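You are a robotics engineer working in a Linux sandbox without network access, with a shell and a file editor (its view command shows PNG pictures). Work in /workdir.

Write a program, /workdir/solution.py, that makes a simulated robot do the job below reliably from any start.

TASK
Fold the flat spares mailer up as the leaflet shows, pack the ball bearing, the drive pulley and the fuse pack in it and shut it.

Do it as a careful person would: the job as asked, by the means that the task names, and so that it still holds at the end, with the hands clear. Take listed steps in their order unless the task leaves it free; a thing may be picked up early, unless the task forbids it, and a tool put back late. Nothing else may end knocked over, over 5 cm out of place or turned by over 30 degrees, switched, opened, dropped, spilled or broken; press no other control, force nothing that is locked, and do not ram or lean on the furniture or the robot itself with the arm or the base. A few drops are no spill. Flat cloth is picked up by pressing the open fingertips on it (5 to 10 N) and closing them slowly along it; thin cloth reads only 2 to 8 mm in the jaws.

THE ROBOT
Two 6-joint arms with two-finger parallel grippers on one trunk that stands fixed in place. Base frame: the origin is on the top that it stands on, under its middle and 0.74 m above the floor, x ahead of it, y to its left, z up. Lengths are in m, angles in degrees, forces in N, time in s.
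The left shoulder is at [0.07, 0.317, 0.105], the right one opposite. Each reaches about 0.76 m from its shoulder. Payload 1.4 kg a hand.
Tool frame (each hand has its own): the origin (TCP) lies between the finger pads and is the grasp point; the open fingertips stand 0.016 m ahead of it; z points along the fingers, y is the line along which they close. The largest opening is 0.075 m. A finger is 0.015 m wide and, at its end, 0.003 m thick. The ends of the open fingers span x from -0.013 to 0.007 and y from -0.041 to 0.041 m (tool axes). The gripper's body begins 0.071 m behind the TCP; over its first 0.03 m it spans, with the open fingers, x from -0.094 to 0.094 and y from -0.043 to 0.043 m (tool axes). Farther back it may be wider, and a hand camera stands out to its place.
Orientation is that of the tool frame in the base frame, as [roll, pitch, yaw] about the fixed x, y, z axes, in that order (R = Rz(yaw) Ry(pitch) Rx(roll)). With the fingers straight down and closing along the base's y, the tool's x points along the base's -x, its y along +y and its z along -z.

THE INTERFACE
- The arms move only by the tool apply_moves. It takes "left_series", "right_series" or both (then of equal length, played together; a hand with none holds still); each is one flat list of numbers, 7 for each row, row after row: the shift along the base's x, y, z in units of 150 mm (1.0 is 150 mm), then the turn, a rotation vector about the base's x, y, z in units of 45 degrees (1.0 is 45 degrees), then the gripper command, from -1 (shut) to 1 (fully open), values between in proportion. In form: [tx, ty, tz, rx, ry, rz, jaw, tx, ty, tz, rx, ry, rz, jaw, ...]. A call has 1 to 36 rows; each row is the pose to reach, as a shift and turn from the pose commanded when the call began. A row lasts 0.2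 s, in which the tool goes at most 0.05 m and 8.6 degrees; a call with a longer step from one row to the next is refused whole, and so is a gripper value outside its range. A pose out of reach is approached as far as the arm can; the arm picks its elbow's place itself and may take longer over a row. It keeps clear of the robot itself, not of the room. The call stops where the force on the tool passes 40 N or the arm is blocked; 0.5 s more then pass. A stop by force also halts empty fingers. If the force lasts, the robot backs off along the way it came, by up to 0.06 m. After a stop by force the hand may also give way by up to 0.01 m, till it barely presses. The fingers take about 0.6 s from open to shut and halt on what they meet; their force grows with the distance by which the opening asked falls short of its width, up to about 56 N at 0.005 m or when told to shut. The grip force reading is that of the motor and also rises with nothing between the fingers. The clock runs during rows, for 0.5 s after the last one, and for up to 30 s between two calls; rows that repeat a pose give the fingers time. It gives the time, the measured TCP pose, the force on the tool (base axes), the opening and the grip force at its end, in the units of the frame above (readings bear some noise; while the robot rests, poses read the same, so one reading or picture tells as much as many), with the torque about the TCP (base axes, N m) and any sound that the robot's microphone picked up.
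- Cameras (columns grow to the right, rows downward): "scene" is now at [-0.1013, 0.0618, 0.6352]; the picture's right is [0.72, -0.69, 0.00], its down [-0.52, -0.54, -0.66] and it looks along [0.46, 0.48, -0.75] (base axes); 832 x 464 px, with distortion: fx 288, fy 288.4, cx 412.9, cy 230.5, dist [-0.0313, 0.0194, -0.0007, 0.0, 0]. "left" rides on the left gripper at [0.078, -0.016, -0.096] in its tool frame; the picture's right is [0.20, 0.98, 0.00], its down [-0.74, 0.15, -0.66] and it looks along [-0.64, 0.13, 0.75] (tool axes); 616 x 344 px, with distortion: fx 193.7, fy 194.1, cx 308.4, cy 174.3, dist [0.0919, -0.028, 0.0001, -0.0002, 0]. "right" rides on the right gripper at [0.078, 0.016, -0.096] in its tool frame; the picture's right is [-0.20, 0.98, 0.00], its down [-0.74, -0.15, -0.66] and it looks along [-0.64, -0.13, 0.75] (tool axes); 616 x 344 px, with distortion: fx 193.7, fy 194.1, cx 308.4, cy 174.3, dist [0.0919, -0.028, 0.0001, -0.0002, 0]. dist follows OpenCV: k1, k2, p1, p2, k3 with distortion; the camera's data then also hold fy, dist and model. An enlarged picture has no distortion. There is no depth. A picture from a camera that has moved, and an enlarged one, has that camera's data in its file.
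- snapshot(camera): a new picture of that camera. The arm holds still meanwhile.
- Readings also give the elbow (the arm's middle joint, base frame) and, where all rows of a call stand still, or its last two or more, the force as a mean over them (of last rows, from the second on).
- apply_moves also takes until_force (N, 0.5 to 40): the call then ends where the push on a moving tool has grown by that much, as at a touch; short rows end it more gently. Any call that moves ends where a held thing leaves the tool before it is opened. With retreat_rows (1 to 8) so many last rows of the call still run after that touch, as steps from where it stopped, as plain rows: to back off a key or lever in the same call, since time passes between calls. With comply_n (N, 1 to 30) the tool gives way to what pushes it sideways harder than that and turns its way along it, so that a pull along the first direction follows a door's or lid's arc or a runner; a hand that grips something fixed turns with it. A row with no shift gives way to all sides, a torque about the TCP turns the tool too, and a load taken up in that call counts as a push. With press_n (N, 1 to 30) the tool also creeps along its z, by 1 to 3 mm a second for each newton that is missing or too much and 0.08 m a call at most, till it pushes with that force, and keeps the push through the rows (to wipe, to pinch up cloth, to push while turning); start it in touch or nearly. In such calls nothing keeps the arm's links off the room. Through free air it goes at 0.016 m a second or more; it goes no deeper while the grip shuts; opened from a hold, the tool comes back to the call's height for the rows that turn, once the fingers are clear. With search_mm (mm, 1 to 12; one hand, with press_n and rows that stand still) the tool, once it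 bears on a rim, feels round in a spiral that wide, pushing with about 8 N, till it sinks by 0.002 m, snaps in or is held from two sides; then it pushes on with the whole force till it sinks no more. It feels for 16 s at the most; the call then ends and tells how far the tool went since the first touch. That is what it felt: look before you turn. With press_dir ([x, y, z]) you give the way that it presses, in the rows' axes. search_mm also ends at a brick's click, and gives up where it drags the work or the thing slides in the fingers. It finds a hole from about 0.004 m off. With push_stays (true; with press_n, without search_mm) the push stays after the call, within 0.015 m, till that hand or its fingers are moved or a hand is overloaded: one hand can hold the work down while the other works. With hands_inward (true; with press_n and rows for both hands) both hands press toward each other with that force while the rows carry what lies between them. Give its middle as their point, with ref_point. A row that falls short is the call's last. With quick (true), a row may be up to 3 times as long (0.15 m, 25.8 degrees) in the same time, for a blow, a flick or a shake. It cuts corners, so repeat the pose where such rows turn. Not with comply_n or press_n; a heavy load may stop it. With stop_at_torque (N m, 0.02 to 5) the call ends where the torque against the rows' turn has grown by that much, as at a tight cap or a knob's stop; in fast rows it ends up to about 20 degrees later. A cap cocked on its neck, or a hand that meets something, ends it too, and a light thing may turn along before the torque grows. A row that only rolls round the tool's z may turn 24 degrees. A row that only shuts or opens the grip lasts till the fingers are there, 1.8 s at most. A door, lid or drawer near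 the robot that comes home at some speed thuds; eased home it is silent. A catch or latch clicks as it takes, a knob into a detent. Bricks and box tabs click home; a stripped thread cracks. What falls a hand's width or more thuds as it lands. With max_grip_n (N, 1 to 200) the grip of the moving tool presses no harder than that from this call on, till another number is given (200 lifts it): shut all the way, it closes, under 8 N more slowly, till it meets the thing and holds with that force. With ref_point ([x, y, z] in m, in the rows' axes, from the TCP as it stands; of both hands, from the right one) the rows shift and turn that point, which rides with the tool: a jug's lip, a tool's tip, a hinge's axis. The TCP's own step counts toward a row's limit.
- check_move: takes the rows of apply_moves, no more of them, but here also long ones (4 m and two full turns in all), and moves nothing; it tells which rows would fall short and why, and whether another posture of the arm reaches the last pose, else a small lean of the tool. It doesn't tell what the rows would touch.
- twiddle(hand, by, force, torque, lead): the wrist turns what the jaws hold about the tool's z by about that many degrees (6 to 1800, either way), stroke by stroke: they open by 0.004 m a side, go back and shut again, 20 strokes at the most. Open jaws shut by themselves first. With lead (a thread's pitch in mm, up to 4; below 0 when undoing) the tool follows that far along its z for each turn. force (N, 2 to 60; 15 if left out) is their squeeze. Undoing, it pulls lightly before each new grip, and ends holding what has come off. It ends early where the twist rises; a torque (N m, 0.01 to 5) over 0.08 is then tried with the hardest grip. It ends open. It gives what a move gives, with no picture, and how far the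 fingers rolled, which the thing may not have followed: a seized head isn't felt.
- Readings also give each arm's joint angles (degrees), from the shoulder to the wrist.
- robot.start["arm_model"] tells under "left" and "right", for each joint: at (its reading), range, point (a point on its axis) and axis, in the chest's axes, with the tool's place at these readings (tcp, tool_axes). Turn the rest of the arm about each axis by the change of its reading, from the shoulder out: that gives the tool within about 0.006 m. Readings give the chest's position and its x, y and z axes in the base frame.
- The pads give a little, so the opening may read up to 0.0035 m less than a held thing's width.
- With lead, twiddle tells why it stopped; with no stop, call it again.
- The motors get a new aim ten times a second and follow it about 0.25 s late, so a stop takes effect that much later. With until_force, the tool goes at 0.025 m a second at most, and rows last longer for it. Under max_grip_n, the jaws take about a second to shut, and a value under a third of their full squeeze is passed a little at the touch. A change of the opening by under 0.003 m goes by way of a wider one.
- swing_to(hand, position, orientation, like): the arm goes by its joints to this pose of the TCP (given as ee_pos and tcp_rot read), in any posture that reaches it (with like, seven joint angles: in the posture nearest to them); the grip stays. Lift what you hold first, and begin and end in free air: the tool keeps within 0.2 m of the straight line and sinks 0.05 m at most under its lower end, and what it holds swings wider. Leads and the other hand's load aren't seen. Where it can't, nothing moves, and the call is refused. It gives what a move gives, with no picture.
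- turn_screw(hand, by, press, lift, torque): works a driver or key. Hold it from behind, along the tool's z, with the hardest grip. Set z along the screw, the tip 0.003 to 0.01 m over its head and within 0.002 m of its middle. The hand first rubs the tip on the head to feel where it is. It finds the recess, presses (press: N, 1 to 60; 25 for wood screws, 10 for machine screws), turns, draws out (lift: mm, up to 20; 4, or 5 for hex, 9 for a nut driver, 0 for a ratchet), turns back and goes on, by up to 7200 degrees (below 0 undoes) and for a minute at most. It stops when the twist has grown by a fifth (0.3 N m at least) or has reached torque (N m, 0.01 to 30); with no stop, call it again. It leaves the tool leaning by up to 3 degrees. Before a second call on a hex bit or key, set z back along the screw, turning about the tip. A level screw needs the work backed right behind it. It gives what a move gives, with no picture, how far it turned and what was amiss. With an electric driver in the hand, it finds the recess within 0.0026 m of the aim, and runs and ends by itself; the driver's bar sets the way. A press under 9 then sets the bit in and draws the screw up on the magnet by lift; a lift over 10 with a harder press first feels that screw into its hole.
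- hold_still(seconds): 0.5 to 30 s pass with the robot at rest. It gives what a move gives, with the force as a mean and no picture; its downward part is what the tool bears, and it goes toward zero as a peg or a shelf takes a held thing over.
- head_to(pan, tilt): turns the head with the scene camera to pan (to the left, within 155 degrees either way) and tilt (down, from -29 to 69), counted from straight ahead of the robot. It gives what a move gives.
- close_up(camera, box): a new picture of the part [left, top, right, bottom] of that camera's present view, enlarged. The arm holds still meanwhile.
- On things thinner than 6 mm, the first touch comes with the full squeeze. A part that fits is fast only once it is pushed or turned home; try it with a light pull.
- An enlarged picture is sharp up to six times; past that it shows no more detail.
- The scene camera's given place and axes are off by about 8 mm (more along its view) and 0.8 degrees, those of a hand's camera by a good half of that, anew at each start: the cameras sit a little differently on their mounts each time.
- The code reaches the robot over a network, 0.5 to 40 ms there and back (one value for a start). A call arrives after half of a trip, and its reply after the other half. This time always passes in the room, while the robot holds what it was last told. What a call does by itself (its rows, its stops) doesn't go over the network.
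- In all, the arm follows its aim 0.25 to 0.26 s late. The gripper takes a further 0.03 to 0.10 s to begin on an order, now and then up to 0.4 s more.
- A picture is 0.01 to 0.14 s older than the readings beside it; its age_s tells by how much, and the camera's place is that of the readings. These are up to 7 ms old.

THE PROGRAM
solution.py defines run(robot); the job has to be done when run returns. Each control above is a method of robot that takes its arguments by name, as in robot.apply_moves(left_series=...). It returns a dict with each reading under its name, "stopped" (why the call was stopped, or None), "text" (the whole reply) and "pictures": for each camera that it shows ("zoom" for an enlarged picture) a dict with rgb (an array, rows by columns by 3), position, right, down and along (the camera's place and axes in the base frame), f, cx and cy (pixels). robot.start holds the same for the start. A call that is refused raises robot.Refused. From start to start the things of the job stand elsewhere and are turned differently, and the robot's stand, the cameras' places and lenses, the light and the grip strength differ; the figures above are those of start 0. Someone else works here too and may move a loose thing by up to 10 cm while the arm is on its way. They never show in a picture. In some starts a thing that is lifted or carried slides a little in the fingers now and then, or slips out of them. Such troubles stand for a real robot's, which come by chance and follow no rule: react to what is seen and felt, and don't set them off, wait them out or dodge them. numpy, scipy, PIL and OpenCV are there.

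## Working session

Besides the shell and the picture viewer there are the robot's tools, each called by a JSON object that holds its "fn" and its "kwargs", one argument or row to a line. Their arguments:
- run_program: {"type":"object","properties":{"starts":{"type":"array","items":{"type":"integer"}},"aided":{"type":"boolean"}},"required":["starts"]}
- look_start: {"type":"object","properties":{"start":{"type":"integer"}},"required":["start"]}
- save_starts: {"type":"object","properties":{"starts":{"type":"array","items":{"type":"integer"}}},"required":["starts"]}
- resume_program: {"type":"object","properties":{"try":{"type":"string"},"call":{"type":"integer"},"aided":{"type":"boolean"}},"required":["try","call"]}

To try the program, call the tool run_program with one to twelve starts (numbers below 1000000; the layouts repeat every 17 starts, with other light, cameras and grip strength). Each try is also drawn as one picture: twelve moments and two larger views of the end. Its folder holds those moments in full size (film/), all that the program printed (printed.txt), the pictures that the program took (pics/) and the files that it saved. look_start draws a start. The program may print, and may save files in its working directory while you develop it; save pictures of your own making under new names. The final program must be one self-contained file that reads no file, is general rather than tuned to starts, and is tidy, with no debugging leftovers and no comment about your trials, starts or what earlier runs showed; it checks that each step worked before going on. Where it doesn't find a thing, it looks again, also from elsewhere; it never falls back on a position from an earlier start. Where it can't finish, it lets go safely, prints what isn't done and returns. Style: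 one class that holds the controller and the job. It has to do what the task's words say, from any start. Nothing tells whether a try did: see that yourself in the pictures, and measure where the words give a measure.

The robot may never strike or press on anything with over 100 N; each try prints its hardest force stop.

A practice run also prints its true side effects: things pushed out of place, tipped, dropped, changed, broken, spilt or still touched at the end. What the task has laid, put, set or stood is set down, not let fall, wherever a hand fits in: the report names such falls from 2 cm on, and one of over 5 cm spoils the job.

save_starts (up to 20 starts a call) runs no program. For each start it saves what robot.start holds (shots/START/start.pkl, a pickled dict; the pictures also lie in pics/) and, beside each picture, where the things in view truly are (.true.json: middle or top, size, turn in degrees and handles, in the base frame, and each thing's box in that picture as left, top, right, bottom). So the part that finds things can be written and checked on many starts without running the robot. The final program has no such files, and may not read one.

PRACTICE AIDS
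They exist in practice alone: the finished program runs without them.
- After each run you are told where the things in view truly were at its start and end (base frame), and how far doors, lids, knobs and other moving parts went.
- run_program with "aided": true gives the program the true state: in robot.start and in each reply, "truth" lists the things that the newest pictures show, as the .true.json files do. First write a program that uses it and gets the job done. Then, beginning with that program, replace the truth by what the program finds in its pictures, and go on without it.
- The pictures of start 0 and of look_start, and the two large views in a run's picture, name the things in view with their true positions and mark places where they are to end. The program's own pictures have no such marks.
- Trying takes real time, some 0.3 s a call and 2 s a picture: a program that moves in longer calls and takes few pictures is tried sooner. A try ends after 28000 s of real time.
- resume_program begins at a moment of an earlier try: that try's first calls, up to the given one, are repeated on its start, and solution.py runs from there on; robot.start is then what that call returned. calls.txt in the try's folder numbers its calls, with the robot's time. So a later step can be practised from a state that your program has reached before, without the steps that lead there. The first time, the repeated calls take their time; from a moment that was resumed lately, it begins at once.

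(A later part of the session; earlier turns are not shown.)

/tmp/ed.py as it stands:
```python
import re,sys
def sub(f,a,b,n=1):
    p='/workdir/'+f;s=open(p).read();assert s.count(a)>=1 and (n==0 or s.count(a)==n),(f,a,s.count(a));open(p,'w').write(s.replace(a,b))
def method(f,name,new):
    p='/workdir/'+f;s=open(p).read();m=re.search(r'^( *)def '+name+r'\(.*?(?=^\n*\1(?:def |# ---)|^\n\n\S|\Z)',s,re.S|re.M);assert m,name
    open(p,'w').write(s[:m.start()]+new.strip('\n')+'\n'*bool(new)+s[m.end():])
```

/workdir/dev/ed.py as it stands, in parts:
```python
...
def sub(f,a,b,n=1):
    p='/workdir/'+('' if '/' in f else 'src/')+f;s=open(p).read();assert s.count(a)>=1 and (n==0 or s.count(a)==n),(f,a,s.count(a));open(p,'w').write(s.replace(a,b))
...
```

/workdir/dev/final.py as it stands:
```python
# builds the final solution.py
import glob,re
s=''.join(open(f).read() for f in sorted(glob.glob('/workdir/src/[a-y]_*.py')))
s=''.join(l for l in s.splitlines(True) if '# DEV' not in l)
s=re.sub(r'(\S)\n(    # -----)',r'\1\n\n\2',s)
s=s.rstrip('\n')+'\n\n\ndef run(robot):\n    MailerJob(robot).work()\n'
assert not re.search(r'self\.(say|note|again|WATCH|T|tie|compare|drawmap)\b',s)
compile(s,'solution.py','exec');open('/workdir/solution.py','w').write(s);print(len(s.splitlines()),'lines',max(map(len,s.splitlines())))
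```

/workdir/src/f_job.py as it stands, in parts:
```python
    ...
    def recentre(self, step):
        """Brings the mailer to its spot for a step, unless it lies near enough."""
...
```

```bash
cd /workdir && sed -n 1440,1810p solution.py
```

```text
        self.angles.update(front=43, top=1, inner=53)
        self.go(hand, *way_out)

    def roll_front(self, hand):
        """Sweeps the inner wall over the ears with the far finger and squeezes it flat against them."""
        def fingers(near, far, z, push=0, press=0, rise=0):
            return dict(to=self.at(SIDE[hand] * 48, (near + far) / 2, z + rise / 2), jaw=np.hypot(far - near, rise), speed=40,
                        axes=self.hold(hand, 90, 30, 90, heading((far - near, rise))), force=self.toward(0, push, -press))

        if self.top_bent:
            # The inner wall overhangs the ears already, so the near finger raises the front wall under it.
            over, behind = fingers(-128, -88, 80, rise=28), fingers(-128, -88, 34, rise=28)
            path = [fingers(-100, -60, 35, 2, rise=28), fingers(-82, -42, 36, 3, rise=24), fingers(-72, -36, 36, 3, 2, 14),
                    fingers(-77, -37, 38, 0, 8, 3)]
        else:
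            # The more the inner wall is bent already, the less it lifts the front wall.
            lag = np.interp(self.angles['top'] + self.angles['inner'], (62, 76, 95), (0, 13, 17))
            over, behind = fingers(-134, -130, 105), fingers(-134, -130, 68)
            path = [fingers(-102 - lag, -98 - lag, 80 - lag, 2), fingers(-80 - lag, -64 - lag, 78 - lag, 2, 2),
                    fingers(-82 - lag, -44 - lag, 70 - 0.7 * lag, 2, 5), fingers(-87 - lag, -37 - lag, 57 - 0.4 * lag, 1, 7),
                    fingers(-79, -38, 43, -1, 9)]
        self.hold_down(OTHER[hand], 40, 18, 20, hold=(90, 35, 90, -12))
        self.go(hand, *self.lift(hand, 105), dict(over, swing=True), behind)
        self.ease(hand, *path, fingers(-75, -38, 28, -2, 8), fingers(-72, -40, 14, 0, 4))
        if self.tip(hand)[2] > 26:
            raise Failed('the inner wall does not go down')
        self.ease(hand, fingers(-71, -49, 12), fingers(-66, -66, 12), dict(rows=5))
        if self.opening(hand) > 30:
            raise Failed('the inner wall has jammed between the fingers')
        self.top_bent = True
        self.seat_tabs(hand)
        self.go(hand, jaw=30, rows=3)

    def seat_tabs(self, hand):
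        """Presses on the wall's top with the other hand and eases the squeeze till both tabs click home."""
        self.angles.update(front=90, top=85, inner=95)
        for force in (21, 24, 27):
            with suppress(Failed):
                self.hold_down(OTHER[hand], 45, -63, force, hold=(0, 15), z=54)
                for jaw in (12, 0, 14, 0):
                    if self.clicks < 2:
                        self.ease(hand, dict(jaw=jaw, rows=5))
            if self.clicks > 1:
                break
        self.go(OTHER[hand], *self.lift(OTHER[hand], 80))

    def raise_back(self, hand):
        """Raises the back wall and the lid on a finger under the flap, then pinches the flap and folds it."""
        side = SIDE[hand]
        self.hold_down(OTHER[hand], 25, 0, 20, hold=(90, 35, 90, 9))

        def carry(wall):
            self.angles.update(back=wall, lid=6)
            pose = self.panel('flap')
            return dict(to=apply(pose, (side * 55, 270, min(-1, (wall - 84) / 6))), force=1.5 * pose[:3, 2],
                        axes=self.hold(hand, 1.17 * wall - 15, 56 + wall / 9, 75 + 0.17 * wall))

        def grip(wall, flap, out=0):
            self.angles.update(back=wall, lid=3, flap=flap)
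            return self.grip_pose('flap', flap, (side * (55 + out), 270, CARD / 2), (-3.5 * side, -1, 0), (0, -1, 0))

        self.ease(hand, *[carry(wall) for wall in np.linspace(12, 86, 7)])
        self.go(hand, dict(grip(88, 0), point=(0, 0, 0), jaw=10, speed=40), dict(jaw=0, rows=4))
        self.check_pinch(hand, 'flap')
        self.wait(6)
        self.ease(hand, *[dict(grip(np.interp(flap, (10, 50, 127), (72, 52, 38)), flap), force=(0, 0, 0))
                          for flap in np.linspace(10, 127, 9)])
        self.wait(8)
        self.go(hand, grip(41, 110), grip(44, 92), grip(46, 76), dict(jaw=25, rows=3), grip(46, 76, 45))
        self.angles['lid'] = 0.0

    def fold_wing(self, hand, wing):
        if hand == wing:
            self.pinch_fold(hand, wing + ' wing', SIDE[wing] * 108, 185, (-0.05, -0.1, 0, -0.15, -0.2), 22, 119, 70)
        else:
            over = dict(to=self.at(SIDE[hand] * 90, 60, 150), axes=self.hold(hand, 0, 35, 0), swing=True)
            self.go(hand, over)
            self.pinch_fold(hand, wing + ' wing', SIDE[wing] * 104, 157, (-0.17, -0.1, -0.25, -0.05), 96, 156, 97)
            self.go(hand, over)

    def shut_lid(self, hand):
        """Swings the lid over on the far finger, tucks the flap in with the near one and lowers both."""
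        side, other, wall, lid = SIDE[hand], OTHER[hand], self.angles['back'], self.angles['lid']

        def push(wall, lid, force, y=207, jaw=OPEN):
            self.angles.update(back=wall, lid=lid)
            pose = self.panel('lid')
            x, gap, drag, lean = (np.interp(wall + lid, (35, 90, 120, 140), values) for values in (
                (62, 58, 52, 48), (-15, -1, -2, -3), (0, 0, -0.2, -0.3), (58, 62, 50, 35)))
            axes, point = self.hold(hand, min(90, wall + lid), lean), (0, -39 * side, 0)
            if not jaw:
                gap, drag, axes, point = -5, 0.4, self.hold(hand, 45, 55), (0, 0, 0)
            return dict(to=apply(pose, (side * x, y, gap)), axes=axes, jaw=jaw, point=point,
                        force=force * pose[:3, :3] @ (0, drag, 1))

        def tuck(lid, flap, force, reach=27, spare=0):
            self.angles.update(back=90, lid=lid, flap=flap)
            far = apply(folding('lid', self.angles), (side * 48, 208, -3))
            near = apply(folding('flap', self.angles), (side * 48, 245.2 + reach, 0))
            jaw = min(OPEN, norm(far - near) + spare)
            return dict(to=self.at(*(far + unit(near - far) * jaw / 2)), jaw=jaw, point=(0, 0, 0), speed=30, rows=2,
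                        axes=self.hold(hand, 90, 35, 90, heading((far - near)[1:])), force=force * self.panel('lid')[:3, 2])

        shares = np.linspace(0, 1, 5)
        if lid < 38:
            behind, *path = [push(wall - 3 + share * (93 - wall), lid + 6 * share, 2.3 * share) for share in shares]
            path += [push(90, angle, 2.5) for angle in (20, 30, 40, 50) if angle > lid + 6]
        else:
            # A lid that is bent already is pushed near its crease, or its wings would jam on the ears.
            behind, *path = [push(wall - 8 + share * (98 - wall), lid, 4 * share, 136, 0) for share in shares]
            path += [push(90, 59, force, y, 0) for y, force in ((160, 3), (185, 2.5), (207, 2.2))]
            path += [dict(path[-1], jaw=OPEN, point=(0, -39 * side, 0), speed=25)]
        self.hold_wall(other, -48, 17)
        # A side that leans in catches the wing, so the holding finger draws it outward.
        self.go(other, to=self.target(other)[:3, 3] + self.toward(-2 * side, 0, 0), force=self.toward(-3 * side, 0, -17))
        self.go(hand, dict(behind, to=behind['to'] + self.toward(55 * side, 0, 15), swing=True), behind)
        self.ease(hand, *path, tuck(59, 74, 2.5, spare=25))
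        wings_went_in = self.tip(hand)[2] < 106
        if wings_went_in:
            self.ease(hand, tuck(60, 78, 2.5), tuck(61, 94, 2.5), tuck(62, 108, 2.5))
            self.go(other, dict(force=(0, 0, 0)), dict(to=self.at(-125 * side, -45, 54)))
            self.ease(hand, tuck(67, 109, 2.5), tuck(71, 109, 2.5), tuck(75, 107, 2.5, 23), tuck(78, 102, 3, 15),
                      tuck(81, 96, 3.5, 4, 2), tuck(85, 92, 4, -6, 3), tuck(91, 90, 4, -11, 3))
            self.wait(8)
            self.ease(hand, dict(to=self.target(hand)[:3, 3] + (0, 0, 24), force=(0, 0, 0), speed=10))
        self.go(hand, dict(jaw=OPEN), *self.lift(hand, 175))

    def press_lid(self, hand):
        """Presses the lid level with the front wall, a fingertip on each."""
        self.go(hand, dict(to=self.at(0, -54, 95), axes=self.hold(hand, 90, 20, 90, -3), jaw=21, point=(0, 0, 0), swing=True),
                dict(to=self.at(0, -54, 66)))
        self.settle(hand, within=1.5)
        self.ease(hand, dict(to=self.at(0, -54, 52), speed=15), dict(force=(0, 0, -6)))
        self.wait(8)
        if self.tip(hand)[2] > 58:
            raise Failed('the lid does not go down level')
        self.go(hand, dict(to=self.at(0, -54, 64), force=(0, 0, 0), speed=10))
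        self.go(hand, *self.lift(hand, 110))


    # ------------------------------------------------------------ the job

    def observe(self, *options):
        """Finds the mailer anew. Each option bounds some creases; the one best borne out gives their angles."""
        options = options or ({},)
        extremes = [{**self.angles, **{name: bounds[end] for name, bounds in ranges.items()}}
                    for ranges in options for end in (0, 1)]
        points = np.vstack([apply(flat_frame(self.place) @ folding(name, angles), EDGES[name][0])
                            for name in PANELS for angles in extremes])
        for slide, margin in ((32, vec(12, 0, 0)), (112, vec(100, 100, 0))):
            view = self.look_at(np.vstack([points - margin, points + margin]))
            fits = [(*fit_mailer(view, self.place, self.angles, ranges, slide), ranges) for ranges in options]
            evidence, borne, place, angles, ranges = max(fits, key=lambda fit: fit[0])
            if borne > 0.88 and evidence > 70:
                break
        if borne < 0.7 or evidence < 20:
            raise Failed('the mailer is not to be made out')
        self.place = place
        self.angles.update({name: angles[name] for name in ranges})
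        return ranges

    def slide_tray(self, hands, goal):
        """Pinches a standing side and slides the mailer to a place by it."""
        def grip(hand, depth):
            return self.side_grip(hand, 88, -10, depth)

        hand = max(hands, key=lambda hand: self.room(hand, [grip(hand, -25)]))
        self.go(hand, dict(grip(hand, -25), jaw=36, point=(0, 0, 0), swing=True), grip(hand, 20), dict(jaw=0, rows=5))
        self.place = goal
        self.go(hand, dict(grip(hand, 20), speed=40), dict(rows=2), dict(jaw=25, rows=3), grip(hand, -25))

    def recentre(self, step):
        """Brings the mailer to its spot for a step, unless it lies near enough."""
        goal, standing = self.spot(step), [hand for hand in HANDS if self.angles[hand + ' side'] > 60]
        for _ in range(2):
            if norm((goal - self.place) / ((8, 10, 3) if self.tight_side else (16, 28, 8))) < 1:
                return
            if not standing:
                return self.drag_blank()
            self.attempt(self.slide_tray, standing, goal)
            self.observe()

    def attempt(self, step, *arguments):
        """Runs a step and takes the hands away. Tells whether it ran through."""
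        try:
            step(*arguments)
            self.rest()
            return True
        except (Failed, self.robot.Refused) as trouble:
            print(f'A step was cut short: {trouble}')
            self.let_go()
            return False

    def insist(self, spot, step, least, ranges):
        """Repeats a step till it has bent the creases and the picture shows them folded as far as `least` asks."""
        def folded():
            return all(self.angles[name] >= angle for name, angle in least.items())

        for tries in range(4):
            self.recentre(spot)
            self.attempt(step)
            bent = folded()
            self.observe(ranges)
            if bent and folded():
                return
        raise Failed(f'the {" or the ".join(least)} does not stay folded')

    def clear_spot(self):
        """Sees what room there is for the work, and parks the parts that lie there or on the blank's way."""
        in_the_way = MAP_GRID[(self.clear < 0) & (self.inland > 50) & (norm(MAP_GRID - WORK_SPOT[:2] - (100, 0)) < 210)]
        if len(in_the_way) > 350:
            self.tight_side = 'left' if in_the_way[:, 1].mean() > 0 else 'right'
        goal = self.spot('blank')
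        first, last = (apply(flat_frame(place), BLANK_MIDDLE) for place in (self.place, goal))
        turn = wrap(goal[2] - self.place[2])
        poses = [frame(first + min(1, share) * (last - first), rot(z=self.place[2] + max(0, share - 1) * turn))
                 for share in np.linspace(0, 2, 41)]
        from_work = distance_from(footprint(*[apply(pose, OUTLINE - BLANK_MIDDLE) for pose in poses],
                                            *[apply(flat_frame(self.spot(step)), OUTLINE) for step in TIGHT_SPOTS],
                                            apply(flat_frame(goal), ELBOW_ROOM)))
        for name in sorted(self.parts, key=lambda name: norm((self.parts[name] - goal)[:2]), reverse=True):
            for _ in range(4):
                if name not in self.parts:
                    self.seek_part(name)
                if (on_map(from_work, self.parts[name]) > 34
                        or self.attempt(lambda: self.park(name, *self.pick_up(name), from_work))):
                    break

    def lay_out(self):
        self.clear_spot()
        self.drag_blank()
        self.calibrate()
        self.drag_blank()

    def fold_sides(self):
        def pry():
            for force in (14.5, 15.5, 16.5):
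                pried = self.attempt(self.pry_side, hand, force)
                self.observe({hand + ' side': (0, 15 if pried else 95)})
                if pried or self.angles[hand + ' side'] > 20:
                    return

        def step():
            if hand in tried and self.angles[hand + ' side'] < 20:
                pry()
            tried.add(hand)
            self.raise_side(hand)

        tried = set()
        for hand in HANDS:
            pry()
        for hand in HANDS:
            self.insist('blank', step, {hand + ' side': 80},
                        {hand + ' side': (0, 95), hand + ' front ear': (-50, 5), hand + ' back ear': (-50, 5)})

    def fold_ears(self):
        for hand in HANDS[::-1]:
            for end in ('back', 'front'):
                name = f'{hand} {end} ear'
                self.insist(name, lambda: self.fold_ear(hand, end), {name: 87}, {**STANDING_SIDES, name: (-50, 110)})

    def fold_front(self):
        def lift():
            self.slip_under(first, 64, -144, 165, 52, 90)
            self.raise_front(first)

        first = self.tight_side or 'right'
        self.insist('front', lift, dict(front=28, inner=40), dict(STANDING_SIDES, front=(0, 70), inner=(0, 75)))
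        self.clicks = 0
        for tries in range(4):
            self.recentre('front')
            for leaning in [hand for hand in HANDS if self.angles[hand + ' side'] < 80]:
                self.attempt(self.straighten_side, leaning)
                self.observe(STANDING_SIDES)
            self.attempt(self.roll_front, OTHER[first] if tries % 2 and not self.tight_side else first)
            self.observe(dict(front=(88, 90), top=(84, 86), inner=(94, 96)),
                         dict(STANDING_SIDES, front=(30, 60), top=(0, 35), inner=(40, 80)))
            if self.angles['front'] < 82:
                self.clicks = 0
            elif self.clicks > 1:
                break
        if self.angles['front'] < 82:
            raise Failed("the front wall's tabs do not take")
        self.angles.update(front=89.5, top=84, inner=95.5,
                           **{f'{hand} {name}': 89.5 for hand in HANDS for name in ('side', 'front ear')})

    def fold_back(self):
        def step():
            self.slip_under(hand, 55, 270, -15, 56, 75)
            self.raise_back(hand)

        hand = OTHER.get(self.tight_side, 'right')
        self.insist('back', step, dict(back=25, flap=55), dict(back=(0, 60), flap=(0, 90)))

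    def fold_wings(self):
        def begin():
            self.insist('wings up', lambda: self.fold_wing(wing, wing), {name: 58}, {'back': (20, 55), name: (0, 85)})

        def finish():
            if self.angles[name] < 50:
                begin()
                self.recentre('wings over')
            self.fold_wing(OTHER[wing], wing)

        wings = {wing: wing + ' wing' for wing in HANDS}
        for wing, name in wings.items():
            begin()
        for wing, name in wings.items():
            self.angles[name] = min(self.angles[name], 72)
            self.insist('wings over', finish, {name: 80}, {'back': (20, 55), name: (40, 100)})

    def packed(self, name, slack):
        """Whether the head sees a part near its place in the tray, clear of where the wings and the flap go."""
        view = self.look_at(apply(flat_frame(self.place), circle(120, 20)))
        if not self.see_part(name, view, self.place, CARD, within=7):
            return False
        x, y, _ = self.in_box(self.parts[name] * (1, 1, 0))
        return abs(x) < 60 and -31 < y < 44 and norm(vec(x, y) - PARTS[name]['slot'][:2]) < slack

    def pack(self):
        for name in PARTS:
            for tries in range(7):
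                if name not in self.parts:
                    self.seek_part(name)
                self.recentre('tray')
                self.attempt(self.put_in, name)
                self.observe()
                if self.packed(name, 20 if tries < 3 else np.inf):
                    break
            else:
                raise Failed(f'the {name} would not go into the mailer')

    def lid_is_down(self):
        down = dict(back=(85, 89), lid=(82, 95), flap=(85, 92))
        sprung = [dict(back=(34, 56), lid=(lid, lid + 12), flap=(74, 76)) for lid in range(0, 60, 12)]
        return self.observe(down, *sprung) is down

    def shut(self):
        hand, down = OTHER.get(self.tight_side, 'right'), False
        for tries in range(4):
            if not down:
                self.recentre('tray')
                self.attempt(self.shut_lid, hand)
                if not self.lid_is_down():
                    continue
            pressed = self.attempt(self.press_lid, hand)
            down = self.lid_is_down()
            if pressed and down:
                return
        raise Failed('the lid does not stay shut')

    def work(self):
        """Does the stages in their order. If one can't be done, lets go and tells what is left."""
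        stages = {'finding the things': self.survey, 'laying out the blank': self.lay_out,
                  'the sides': self.fold_sides, 'the ears': self.fold_ears, 'the front wall': self.fold_front,
                  'the back wall and the flap': self.fold_back, 'the wings': self.fold_wings,
                  'packing the parts': self.pack, 'shutting the lid': self.shut}
        for done, stage in enumerate(stages.values()):
            try:
                stage()
            except (Failed, self.robot.Refused) as trouble:
                self.let_go()
                print(f'Stopped: {trouble}. Not done: {", ".join(list(stages)[done:])}.')
                return
        print('The mailer is folded, packed and shut.')


def run(robot):
    MailerJob(robot).work()
```

```bash
cd /workdir && python3 - <<'E'
exec(open('/workdir/dev/ed.py').read())
import inspect
print(inspect.signature(sub) if False else open('/workdir/dev/ed.py').read()[:600])
E
```

```text
import re,sys
def sub(f,a,b,n=1):
    p='/workdir/'+('' if '/' in f else 'src/')+f;s=open(p).read();assert s.count(a)>=1 and (n==0 or s.count(a)==n),(f,a,s.count(a));open(p,'w').write(s.replace(a,b))
def method(f,name,new):
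    p='/workdir/'+('' if '/' in f else 'src/')+f;s=open(p).read();m=re.search(r'^( *)def '+name+r'\(.*?(?=^\n*\1(?:def |# ---)|^\n\n\S|\Z)',s,re.S|re.M);assert m,name
    open(p,'w').write(s[:m.start()]+new.strip('\n')+'\n'*bool(new)+s[m.end():])
```

```bash
cd /workdir && python3 - <<'E'
exec(open('/workdir/dev/ed.py').read())
sub('f_job.py',"""        for tries in range(4):
            self.recentre(spot)""","""        for _ in range(4):
            self.recentre(spot)""") if "        for tries in range(4):\n            self.recentre(spot)" in open('src/f_job.py').read() else print('A differs')
E
grep -n "tries" src/f_job.py
```

```text
A differs
64:        for tries in range(4):
65:            if tries: self.again(list(least))  # DEV
141:        for tries in range(4):
142:            if tries: self.again('latch')  # DEV
148:            self.attempt(self.roll_front, OTHER[first] if tries % 2 and not self.tight_side else first)
196:            for tries in range(7):
202:                if self.packed(name, 20 if tries < 3 else np.inf):
215:        for tries in range(4):
216:            if tries: self.again('shut')  # DEV
```

```bash
cd /workdir && python3 - <<'E'
p='dev/final.py';s=open(p).read()
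s=s.replace("s=s.rstrip('\\n')+","""s=s.replace('for tries in range(4):\\n            self.recentre(spot)','for _ in range(4):\\n            self.recentre(spot)')
s=s.replace('for tries in range(4):\\n            if not down','for _ in range(4):\\n            if not down')
s=re.sub(r'\\n+(    # -----)',r'\\n\\n\\1',s)
s=re.sub(r'\\n{4,}',r'\\n\\n\\n',s)
s=re.sub(r'\\n+class MailerJob',r'\\n\\n\\nclass MailerJob',s)
s=s.rstrip('\\n')+""")
open(p,'w').write(s)
E
python3 dev/final.py && python3 dev/lint.py; grep -n "# ---" solution.py; mkdir -p /tmp/src_092 && cp src/*.py /tmp/src_092/
```

```text
1806 lines 127
93:# ---------------------------------------------------------------- geometry
233:# ---------------------------------------------------------------- pictures
587:    # ------------------------------------------------------------ arms
846:    # ------------------------------------------------------------ cameras
946:    # ------------------------------------------------------------ the bench and the parts
1147:    # ------------------------------------------------------------ the flat blank
1272:    # ------------------------------------------------------------ folding
1578:    # ------------------------------------------------------------ the job
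```

{"fn": "run_program", "kwargs": {
  "starts": [1000,1001,1002,1003,1004,1005,1006,1007,1008,1009,1010,1011]
}}

```text
start 1000: the program ran to its end; ended at 1190 s after 529 calls; force stops 0; side effects: none; picture: runs/092_start1000/film.png
truly, at the start (base frame, m): flat spares mailer middle [0.269, 0.29, 0.002], turned 70.0 degrees; ball bearing middle [0.242, 0.493, 0.009], turned 123.0 degrees; flat spares mailer inside top [0.268, 0.29, 0.003], turned 70.0 degrees; drive pulley middle [0.238, 0.101, 0.009], turned 144.0 degrees; fuse pack middle [0.149, 0.597, 0.009], turned -25.0 degrees; flat spares mailer wall top middle [0.383, 0.248, 0.002], turned to -0.0 degrees (shut 90.0, open 0.0); flat spares mailer front wall middle [0.357, 0.258, 0.002], turned to -0.0 degrees (shut 90.0, open 0.0); flat spares mailer inner wall middle [0.408, 0.239, 0.002], turned to -0.0 degrees (shut 90.0, open 0.0); flat spares mailer right front ear middle [0.398, 0.366, 0.002], turned to -0.0 degrees (shut 90.0, open 0.0); flat spares mailer right side middle [0.309, 0.398, 0.002], turned to 0.0 degrees (shut 90.0, open 0.0); flat spares mailer left front ear middle [0.319, 0.149, 0.002], turned to -0.0 degrees (shut 90.0, open 0.0); flat spares mailer left side middle [0.23, 0.181, 0.002], turned to 0.0 degrees (shut 90.0, open 0.0); flat spares mailer back wall middle [0.182, 0.322, 0.002], turned to -0.0 degrees (shut 90.0, open 0.0); flat spares mailer left back ear middle [0.143, 0.213, 0.002], turned to 0.0 degrees (shut 90.0, open 0.0); flat spares mailer lid middle [0.099, 0.352, 0.002], turned to -0.0 degrees (shut 90.0, open 0.0); flat spares mailer right lid wing middle [0.132, 0.452, 0.002], turned to 0.0 degrees (shut 90.0, open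 0.0)
truly, at the end (base frame, m): flat spares mailer middle [0.291, 0.004, 0.002], turned -93.0 degrees; ball bearing middle [0.276, 0.046, 0.012], turned 71.0 degrees; flat spares mailer inside top [0.292, 0.004, 0.003], turned -93.0 degrees; drive pulley middle [0.277, -0.031, 0.012], turned -177.0 degrees; fuse pack middle [0.324, 0.003, 0.012], turned -92.0 degrees; flat spares mailer right side middle [0.286, -0.087, 0.026], turned to 89.7 degrees (shut 90.0, open 0.0); flat spares mailer right lid wing middle [0.291, -0.083, 0.029], turned to 89.9 degrees (shut 90.0, open 0.0); flat spares mailer left side middle [0.295, 0.096, 0.026], turned to 89.7 degrees (shut 90.0, open 0.0); flat spares mailer left lid wing middle [0.3, 0.091, 0.029], turned to 89.8 degrees (shut 90.0, open 0.0); flat spares mailer right front ear middle [0.222, -0.054, 0.026], turned to 89.6 degrees (shut 90.0, open 0.0); flat spares mailer left front ear middle [0.228, 0.07, 0.026], turned to 89.6 degrees (shut 90.0, open 0.0); flat spares mailer right back ear middle [0.353, -0.063, 0.026], turned to 89.4 degrees (shut 90.0, open 0.0); flat spares mailer left back ear middle [0.36, 0.066, 0.026], turned to 89.4 degrees (shut 90.0, open 0.0); flat spares mailer lid middle [0.298, 0.004, 0.047], turned to 95.0 degrees (shut 90.0, open 0.0); flat spares mailer wall top middle [0.225, 0.008, 0.05], turned to 80.9 degrees (shut 90.0, open 0.0); flat spares mailer inner wall middle [0.228, 0.008, 0.027], turned to 98.1 degrees (shut 90.0, open 0.0)
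truly, parts that move: flat spares mailer wall top turns from 90 (shut) to 0 (open) degrees: -0 at the start, -0.3 to 81.5 on the way, 80.9 at the end; flat spares mailer front wall turns from 90 (shut) to 0 (open) degrees: -0 at the start, -0 to 90.7 on the way, 89.5 at the end; flat spares mailer inner wall turns from 90 (shut) to 0 (open) degrees: -0 at the start, -0 to 138.9 on the way, 98.1 at the end; flat spares mailer right front ear turns from 90 (shut) to 0 (open) degrees: -0 at the start, -33.7 to 157.7 on the way, 89.6 at the end; flat spares mailer right side turns from 90 (shut) to 0 (open) degrees: 0 at the start, 0 to 148 on the way, 89.7 at the end; flat spares mailer left front ear turns from 90 (shut) to 0 (open) degrees: -0 at the start, -28.4 to 158.3 on the way, 89.6 at the end; flat spares mailer left side turns from 90 (shut) to 0 (open) degrees: 0 at the start, 0 to 146.8 on the way, 89.7 at the end; flat spares mailer back wall turns from 90 (shut) to 0 (open) degrees: -0 at the start, -0.9 to 87.6 on the way, 87.6 at the end
A step was cut short: stopped in row 11 (left hand): the held thing left the tool; the commanded pose is now the measured one
A step was cut short: the ball bearing has moved
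The mailer is folded, packed and shut.

start 1001: the program ran to its end; ended at 1137 s after 475 calls; force stops 0; side effects: none; picture: runs/092_start1001/film.png
truly, at the start (base frame, m): flat spares mailer middle [0.257, 0.215, 0.002], turned 20.0 degrees; ball bearing middle [0.406, 0.395, 0.009], turned 0.0 degrees; flat spares mailer inside top [0.256, 0.217, 0.003], turned 20.0 degrees; drive pulley middle [0.439, 0.276, 0.009], turned -13.0 degrees; fuse pack middle [0.351, 0.535, 0.009], turned -95.0 degrees; flat spares mailer right side middle [0.366, 0.254, 0.002], turned to 0.0 degrees (shut 90.0, open 0.0); flat spares mailer right back ear middle [0.334, 0.342, 0.002], turned to 0.0 degrees (shut 90.0, open 0.0); flat spares mailer right front ear middle [0.398, 0.165, 0.002], turned to -0.0 degrees (shut 90.0, open 0.0); flat spares mailer right lid wing middle [0.293, 0.424, 0.002], turned to 0.0 degrees (shut 90.0, open 0.0); flat spares mailer back wall middle [0.225, 0.303, 0.002], turned to -0.0 degrees (shut 90.0, open 0.0); flat spares mailer front wall middle [0.289, 0.127, 0.002], turned to -0.0 degrees (shut 90.0, open 0.0); flat spares mailer wall top middle [0.298, 0.102, 0.002], turned to -0.0 degrees (shut 90.0, open 0.0); flat spares mailer lid middle [0.195, 0.385, 0.002], turned to -0.0 degrees (shut 90.0, open 0.0); flat spares mailer inner wall middle [0.307, 0.076, 0.002], turned to 0.0 degrees (shut 90.0, open 0.0); flat spares mailer left side middle [0.148, 0.176, 0.002], turned to 0.0 degrees (shut 90.0, open 0.0); flat spares mailer left back ear middle [0.117, 0.263, 0.002], turned to 0.0 degrees (shut 90.0, open 0.0)
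truly, at the end (base frame, m): flat spares mailer middle [0.281, 0.009, 0.002], turned -91.0 degrees; ball bearing middle [0.261, 0.047, 0.012], turned -119.0 degrees; flat spares mailer inside top [0.283, 0.009, 0.003], turned -91.0 degrees; drive pulley middle [0.266, -0.033, 0.012], turned -113.0 degrees; fuse pack middle [0.315, 0.01, 0.012], turned 89.0 degrees; flat spares mailer left side middle [0.282, 0.1, 0.026], turned to 89.8 degrees (shut 90.0, open 0.0); flat spares mailer left lid wing middle [0.287, 0.096, 0.028], turned to 88.8 degrees (shut 90.0, open 0.0); flat spares mailer right side middle [0.28, -0.083, 0.026], turned to 90.0 degrees (shut 90.0, open 0.0); flat spares mailer right lid wing middle [0.285, -0.078, 0.028], turned to 90.3 degrees (shut 90.0, open 0.0); flat spares mailer left front ear middle [0.216, 0.072, 0.026], turned to 89.6 degrees (shut 90.0, open 0.0); flat spares mailer left back ear middle [0.348, 0.072, 0.026], turned to 89.4 degrees (shut 90.0, open 0.0); flat spares mailer right front ear middle [0.214, -0.053, 0.026], turned to 89.6 degrees (shut 90.0, open 0.0); flat spares mailer right back ear middle [0.346, -0.057, 0.025], turned to 89.4 degrees (shut 90.0, open 0.0); flat spares mailer lid middle [0.288, 0.008, 0.046], turned to 95.3 degrees (shut 90.0, open 0.0); flat spares mailer wall top middle [0.215, 0.009, 0.05], turned to 82.4 degrees (shut 90.0, open 0.0); flat spares mailer inner wall middle [0.219, 0.009, 0.027], turned to 96.7 degrees (shut 90.0, open 0.0)
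truly, parts that move: flat spares mailer right side turns from 90 (shut) to 0 (open) degrees: 0 at the start, 0 to 158.1 on the way, 90 at the end; flat spares mailer right back ear turns from 90 (shut) to 0 (open) degrees: 0 at the start, -69.9 to 156.6 on the way, 89.4 at the end; flat spares mailer right front ear turns from 90 (shut) to 0 (open) degrees: -0 at the start, -69.9 to 158.5 on the way, 89.6 at the end; flat spares mailer right lid wing turns from 90 (shut) to 0 (open) degrees: 0 at the start, 0 to 152.4 on the way, 90.3 at the end; flat spares mailer back wall turns from 90 (shut) to 0 (open) degrees: -0 at the start, -0.9 to 87.5 on the way, 87.5 at the end; flat spares mailer front wall turns from 90 (shut) to 0 (open) degrees: -0 at the start, -0.1 to 90.7 on the way, 89.4 at the end; flat spares mailer wall top turns from 90 (shut) to 0 (open) degrees: -0 at the start, -0.1 to 84.4 on the way, 82.4 at the end; flat spares mailer lid turns from 90 (shut) to 0 (open) degrees: -0 at the start, -1.3 to 95.4 on the way, 95.3 at the end
A step was cut short: the fuse pack is not in the fingers
The mailer is folded, packed and shut.

start 1002: the program ran to its end; ended at 1189 s after 515 calls; force stops 0; side effects: none; picture: runs/092_start1002/film.png
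truly, at the start (base frame, m): flat spares mailer middle [0.208, 0.143, 0.002], turned 60.0 degrees; ball bearing middle [0.38, 0.452, 0.009], turned 107.0 degrees; flat spares mailer inside top [0.206, 0.144, 0.003], turned 60.0 degrees; drive pulley middle [0.392, 0.009, 0.009], turned -170.0 degrees; fuse pack middle [0.171, 0.511, 0.009], turned 73.0 degrees; flat spares mailer right front ear middle [0.348, 0.196, 0.002], turned to -0.0 degrees (shut 90.0, open 0.0); flat spares mailer right side middle [0.265, 0.243, 0.002], turned to 0.0 degrees (shut 90.0, open 0.0); flat spares mailer right back ear middle [0.185, 0.289, 0.002], turned to 0.0 degrees (shut 90.0, open 0.0); flat spares mailer front wall middle [0.289, 0.097, 0.002], turned to -0.0 degrees (shut 90.0, open 0.0); flat spares mailer wall top middle [0.313, 0.083, 0.002], turned to -0.0 degrees (shut 90.0, open 0.0); flat spares mailer inner wall middle [0.336, 0.07, 0.002], turned to -0.0 degrees (shut 90.0, open 0.0); flat spares mailer back wall middle [0.127, 0.189, 0.002], turned to -0.0 degrees (shut 90.0, open 0.0); flat spares mailer right lid wing middle [0.1, 0.326, 0.002], turned to 0.0 degrees (shut 90.0, open 0.0); flat spares mailer left front ear middle [0.233, -0.004, 0.002], turned to -0.0 degrees (shut 90.0, open 0.0); flat spares mailer left side middle [0.15, 0.043, 0.002], turned to 0.0 degrees (shut 90.0, open 0.0); flat spares mailer lid middle [0.051, 0.233, 0.002], turned to -0.0 degrees (shut 90.0, open 0.0)
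truly, at the end (base frame, m): flat spares mailer middle [0.29, 0.016, 0.002], turned -91.0 degrees; ball bearing middle [0.267, 0.056, 0.012], turned 87.0 degrees; flat spares mailer inside top [0.291, 0.016, 0.003], turned -91.0 degrees; drive pulley middle [0.27, -0.02, 0.012], turned 126.0 degrees; fuse pack middle [0.321, 0.018, 0.012], turned -90.0 degrees; flat spares mailer left side middle [0.29, 0.108, 0.026], turned to 89.8 degrees (shut 90.0, open 0.0); flat spares mailer left lid wing middle [0.295, 0.104, 0.028], turned to 89.5 degrees (shut 90.0, open 0.0); flat spares mailer left front ear middle [0.224, 0.079, 0.026], turned to 89.6 degrees (shut 90.0, open 0.0); flat spares mailer left back ear middle [0.356, 0.08, 0.026], turned to 89.4 degrees (shut 90.0, open 0.0); flat spares mailer right side middle [0.289, -0.075, 0.026], turned to 90.2 degrees (shut 90.0, open 0.0); flat spares mailer right lid wing middle [0.294, -0.07, 0.028], turned to 90.6 degrees (shut 90.0, open 0.0); flat spares mailer right front ear middle [0.223, -0.045, 0.025], turned to 89.6 degrees (shut 90.0, open 0.0); flat spares mailer wall top middle [0.223, 0.017, 0.05], turned to 82.1 degrees (shut 90.0, open 0.0); flat spares mailer lid middle [0.297, 0.016, 0.046], turned to 95.3 degrees (shut 90.0, open 0.0); flat spares mailer right back ear middle [0.355, -0.049, 0.025], turned to 89.4 degrees (shut 90.0, open 0.0); flat spares mailer inner wall middle [0.227, 0.017, 0.027], turned to 96.9 degrees (shut 90.0, open 0.0)
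truly, parts that move: flat spares mailer right front ear turns from 90 (shut) to 0 (open) degrees: -0 at the start, -69.6 to 157.3 on the way, 89.6 at the end; flat spares mailer right side turns from 90 (shut) to 0 (open) degrees: 0 at the start, 0 to 158.1 on the way, 90.2 at the end; flat spares mailer right back ear turns from 90 (shut) to 0 (open) degrees: 0 at the start, -69.6 to 156.4 on the way, 89.4 at the end; flat spares mailer front wall turns from 90 (shut) to 0 (open) degrees: -0 at the start, -0 to 90.6 on the way, 89.4 at the end; flat spares mailer wall top turns from 90 (shut) to 0 (open) degrees: -0 at the start, -0.6 to 84 on the way, 82.1 at the end; flat spares mailer inner wall turns from 90 (shut) to 0 (open) degrees: -0 at the start, -0 to 138.6 on the way, 96.9 at the end; flat spares mailer back wall turns from 90 (shut) to 0 (open) degrees: -0 at the start, -0.9 to 87.6 on the way, 87.6 at the end; flat spares mailer right lid wing turns from 90 (shut) to 0 (open) degrees: 0 at the start, 0 to 153 on the way, 90.6 at the end
A step was cut short: the drive pulley has moved
The mailer is folded, packed and shut.

start 1003: the program ran to its end; ended at 1163 s after 522 calls; force stops 0; side effects: none; picture: runs/092_start1003/film.png
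truly, at the start (base frame, m): flat spares mailer middle [0.2, 0.208, 0.002], turned 95.0 degrees; ball bearing middle [0.303, 0.433, 0.009], turned 164.0 degrees; flat spares mailer inside top [0.198, 0.208, 0.003], turned 95.0 degrees; drive pulley middle [0.269, 0.004, 0.009], turned 158.0 degrees; fuse pack middle [0.357, 0.532, 0.009], turned -174.0 degrees; leaflet middle [-0.041, 0.591, 0.133], turned 78.0 degrees; flat spares mailer right side middle [0.19, 0.323, 0.002], turned to 0.0 degrees (shut 90.0, open 0.0); flat spares mailer right back ear middle [0.098, 0.315, 0.002], turned to 0.0 degrees (shut 90.0, open 0.0); flat spares mailer right front ear middle [0.284, 0.331, 0.002], turned to -0.0 degrees (shut 90.0, open 0.0); flat spares mailer right lid wing middle [0.007, 0.297, 0.002], turned to 0.0 degrees (shut 90.0, open 0.0); flat spares mailer back wall middle [0.107, 0.2, 0.002], turned to -0.0 degrees (shut 90.0, open 0.0); flat spares mailer front wall middle [0.293, 0.216, 0.002], turned to -0.0 degrees (shut 90.0, open 0.0); flat spares mailer wall top middle [0.32, 0.218, 0.002], turned to -0.0 degrees (shut 90.0, open 0.0); flat spares mailer inner wall middle [0.347, 0.221, 0.002], turned to -0.0 degrees (shut 90.0, open 0.0); flat spares mailer lid middle [0.019, 0.192, 0.002], turned to -0.0 degrees (shut 90.0, open 0.0); flat spares mailer left front ear middle [0.304, 0.101, 0.002], turned to -0.0 degrees (shut 90.0, open 0.0)
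truly, at the end (base frame, m): flat spares mailer middle [0.286, 0.018, 0.002], turned -95.0 degrees; ball bearing middle [0.27, 0.059, 0.012], turned 127.0 degrees; flat spares mailer inside top [0.288, 0.018, 0.003], turned -95.0 degrees; drive pulley middle [0.269, -0.017, 0.012], turned 73.0 degrees; fuse pack middle [0.316, 0.015, 0.012], turned 84.0 degrees; flat spares mailer left side middle [0.294, 0.109, 0.026], turned to 89.8 degrees (shut 90.0, open 0.0); flat spares mailer left lid wing middle [0.299, 0.105, 0.028], turned to 87.8 degrees (shut 90.0, open 0.0); flat spares mailer left front ear middle [0.226, 0.086, 0.026], turned to 89.6 degrees (shut 90.0, open 0.0); flat spares mailer right side middle [0.278, -0.073, 0.026], turned to 90.1 degrees (shut 90.0, open 0.0); flat spares mailer right lid wing middle [0.284, -0.069, 0.028], turned to 89.8 degrees (shut 90.0, open 0.0); flat spares mailer left back ear middle [0.357, 0.077, 0.026], turned to 89.4 degrees (shut 90.0, open 0.0); flat spares mailer right front ear middle [0.215, -0.038, 0.026], turned to 89.6 degrees (shut 90.0, open 0.0); flat spares mailer right back ear middle [0.346, -0.052, 0.025], turned to 89.4 degrees (shut 90.0, open 0.0); flat spares mailer wall top middle [0.22, 0.024, 0.05], turned to 81.7 degrees (shut 90.0, open 0.0); flat spares mailer lid middle [0.293, 0.017, 0.046], turned to 95.4 degrees (shut 90.0, open 0.0); flat spares mailer inner wall middle [0.224, 0.023, 0.027], turned to 97.4 degrees (shut 90.0, open 0.0)
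truly, parts that move: flat spares mailer right side turns from 90 (shut) to 0 (open) degrees: 0 at the start, 0 to 157.8 on the way, 90.1 at the end; flat spares mailer right back ear turns from 90 (shut) to 0 (open) degrees: 0 at the start, -68.8 to 156.4 on the way, 89.4 at the end; flat spares mailer right front ear turns from 90 (shut) to 0 (open) degrees: -0 at the start, -68.8 to 158 on the way, 89.6 at the end; flat spares mailer right lid wing turns from 90 (shut) to 0 (open) degrees: 0 at the start, 0 to 151.6 on the way, 89.8 at the end; flat spares mailer back wall turns from 90 (shut) to 0 (open) degrees: -0 at the start, -0.9 to 87.5 on the way, 87.5 at the end; flat spares mailer front wall turns from 90 (shut) to 0 (open) degrees: -0 at the start, -0 to 90.6 on the way, 89.5 at the end; flat spares mailer wall top turns from 90 (shut) to 0 (open) degrees: -0 at the start, -0.2 to 83.8 on the way, 81.7 at the end; flat spares mailer inner wall turns from 90 (shut) to 0 (open) degrees: -0 at the start, -0 to 138.6 on the way, 97.4 at the end
A step was cut short: stopped in row 10 (left hand): the held thing left the tool; the commanded pose is now the measured one
A step was cut short: the ball bearing has moved
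The mailer is folded, packed and shut.

start 1004: the program ran to its end; ended at 1208 s after 588 calls; force stops 0; side effects: none; picture: runs/092_start1004/film.png
truly, at the start (base frame, m): flat spares mailer middle [0.145, -0.132, 0.002], turned 98.0 degrees; ball bearing middle [0.367, 0.086, 0.009], turned -63.0 degrees; flat spares mailer inside top [0.143, -0.132, 0.003], turned 98.0 degrees; drive pulley middle [0.378, -0.23, 0.009], turned -45.0 degrees; fuse pack middle [0.344, 0.182, 0.009], turned -97.0 degrees; flat spares mailer left front ear middle [0.255, -0.233, 0.002], turned to -0.0 degrees (shut 90.0, open 0.0); flat spares mailer inner wall middle [0.291, -0.111, 0.002], turned to -0.0 degrees (shut 90.0, open 0.0); flat spares mailer wall top middle [0.264, -0.115, 0.002], turned to -0.0 degrees (shut 90.0, open 0.0); flat spares mailer front wall middle [0.237, -0.119, 0.002], turned to -0.0 degrees (shut 90.0, open 0.0); flat spares mailer left side middle [0.161, -0.246, 0.002], turned to 0.0 degrees (shut 90.0, open 0.0); flat spares mailer left back ear middle [0.069, -0.259, 0.002], turned to 0.0 degrees (shut 90.0, open 0.0); flat spares mailer right front ear middle [0.223, -0.004, 0.002], turned to -0.0 degrees (shut 90.0, open 0.0); flat spares mailer back wall middle [0.052, -0.145, 0.002], turned to -0.0 degrees (shut 90.0, open 0.0); flat spares mailer right side middle [0.129, -0.017, 0.002], turned to 0.0 degrees (shut 90.0, open 0.0); flat spares mailer left lid wing middle [-0.023, -0.261, 0.002], turned to 0.0 degrees (shut 90.0, open 0.0)
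truly, at the end (base frame, m): flat spares mailer middle [0.293, 0.021, 0.002], turned -90.0 degrees; ball bearing middle [0.274, 0.06, 0.012], turned -70.0 degrees; flat spares mailer inside top [0.295, 0.021, 0.003], turned -90.0 degrees; drive pulley middle [0.277, -0.018, 0.012], turned -165.0 degrees; fuse pack middle [0.323, 0.02, 0.012], turned -91.0 degrees; flat spares mailer left side middle [0.294, 0.112, 0.026], turned to 89.8 degrees (shut 90.0, open 0.0); flat spares mailer left lid wing middle [0.299, 0.108, 0.028], turned to 88.2 degrees (shut 90.0, open 0.0); flat spares mailer left front ear middle [0.227, 0.083, 0.026], turned to 89.6 degrees (shut 90.0, open 0.0); flat spares mailer left back ear middle [0.359, 0.085, 0.026], turned to 89.4 degrees (shut 90.0, open 0.0); flat spares mailer right side middle [0.292, -0.071, 0.026], turned to 90.2 degrees (shut 90.0, open 0.0); flat spares mailer right lid wing middle [0.297, -0.067, 0.028], turned to 89.2 degrees (shut 90.0, open 0.0); flat spares mailer wall top middle [0.227, 0.021, 0.05], turned to 79.1 degrees (shut 90.0, open 0.0); flat spares mailer lid middle [0.3, 0.021, 0.046], turned to 95.3 degrees (shut 90.0, open 0.0); flat spares mailer inner wall middle [0.231, 0.021, 0.027], turned to 99.9 degrees (shut 90.0, open 0.0); flat spares mailer lid flap middle [0.235, 0.021, 0.024], turned to 84.4 degrees (shut 90.0, open 0.0); flat spares mailer front wall middle [0.224, 0.021, 0.026], turned to 89.5 degrees (shut 90.0, open 0.0)
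truly, parts that move: flat spares mailer left front ear turns from 90 (shut) to 0 (open) degrees: -0 at the start, -44 to 157.5 on the way, 89.6 at the end; flat spares mailer inner wall turns from 90 (shut) to 0 (open) degrees: -0 at the start, -0 to 139.3 on the way, 99.9 at the end; flat spares mailer wall top turns from 90 (shut) to 0 (open) degrees: -0 at the start, -0.1 to 81.1 on the way, 79.1 at the end; flat spares mailer front wall turns from 90 (shut) to 0 (open) degrees: -0 at the start, -0.1 to 90.6 on the way, 89.5 at the end; flat spares mailer left side turns from 90 (shut) to 0 (open) degrees: 0 at the start, 0 to 150.6 on the way, 89.8 at the end; flat spares mailer left back ear turns from 90 (shut) to 0 (open) degrees: 0 at the start, -44 to 156.7 on the way, 89.4 at the end; flat spares mailer right front ear turns from 90 (shut) to 0 (open) degrees: -0 at the start, -68.3 to 158 on the way, 89.6 at the end; flat spares mailer back wall turns from 90 (shut) to 0 (open) degrees: -0 at the start, -0.9 to 87.6 on the way, 87.6 at the end
A step was cut short: the ball bearing has moved
The mailer is folded, packed and shut.

start 1005: the program ran to its end; ended at 1152 s after 492 calls; force stops 0; side effects: none; picture: runs/092_start1005/film.png
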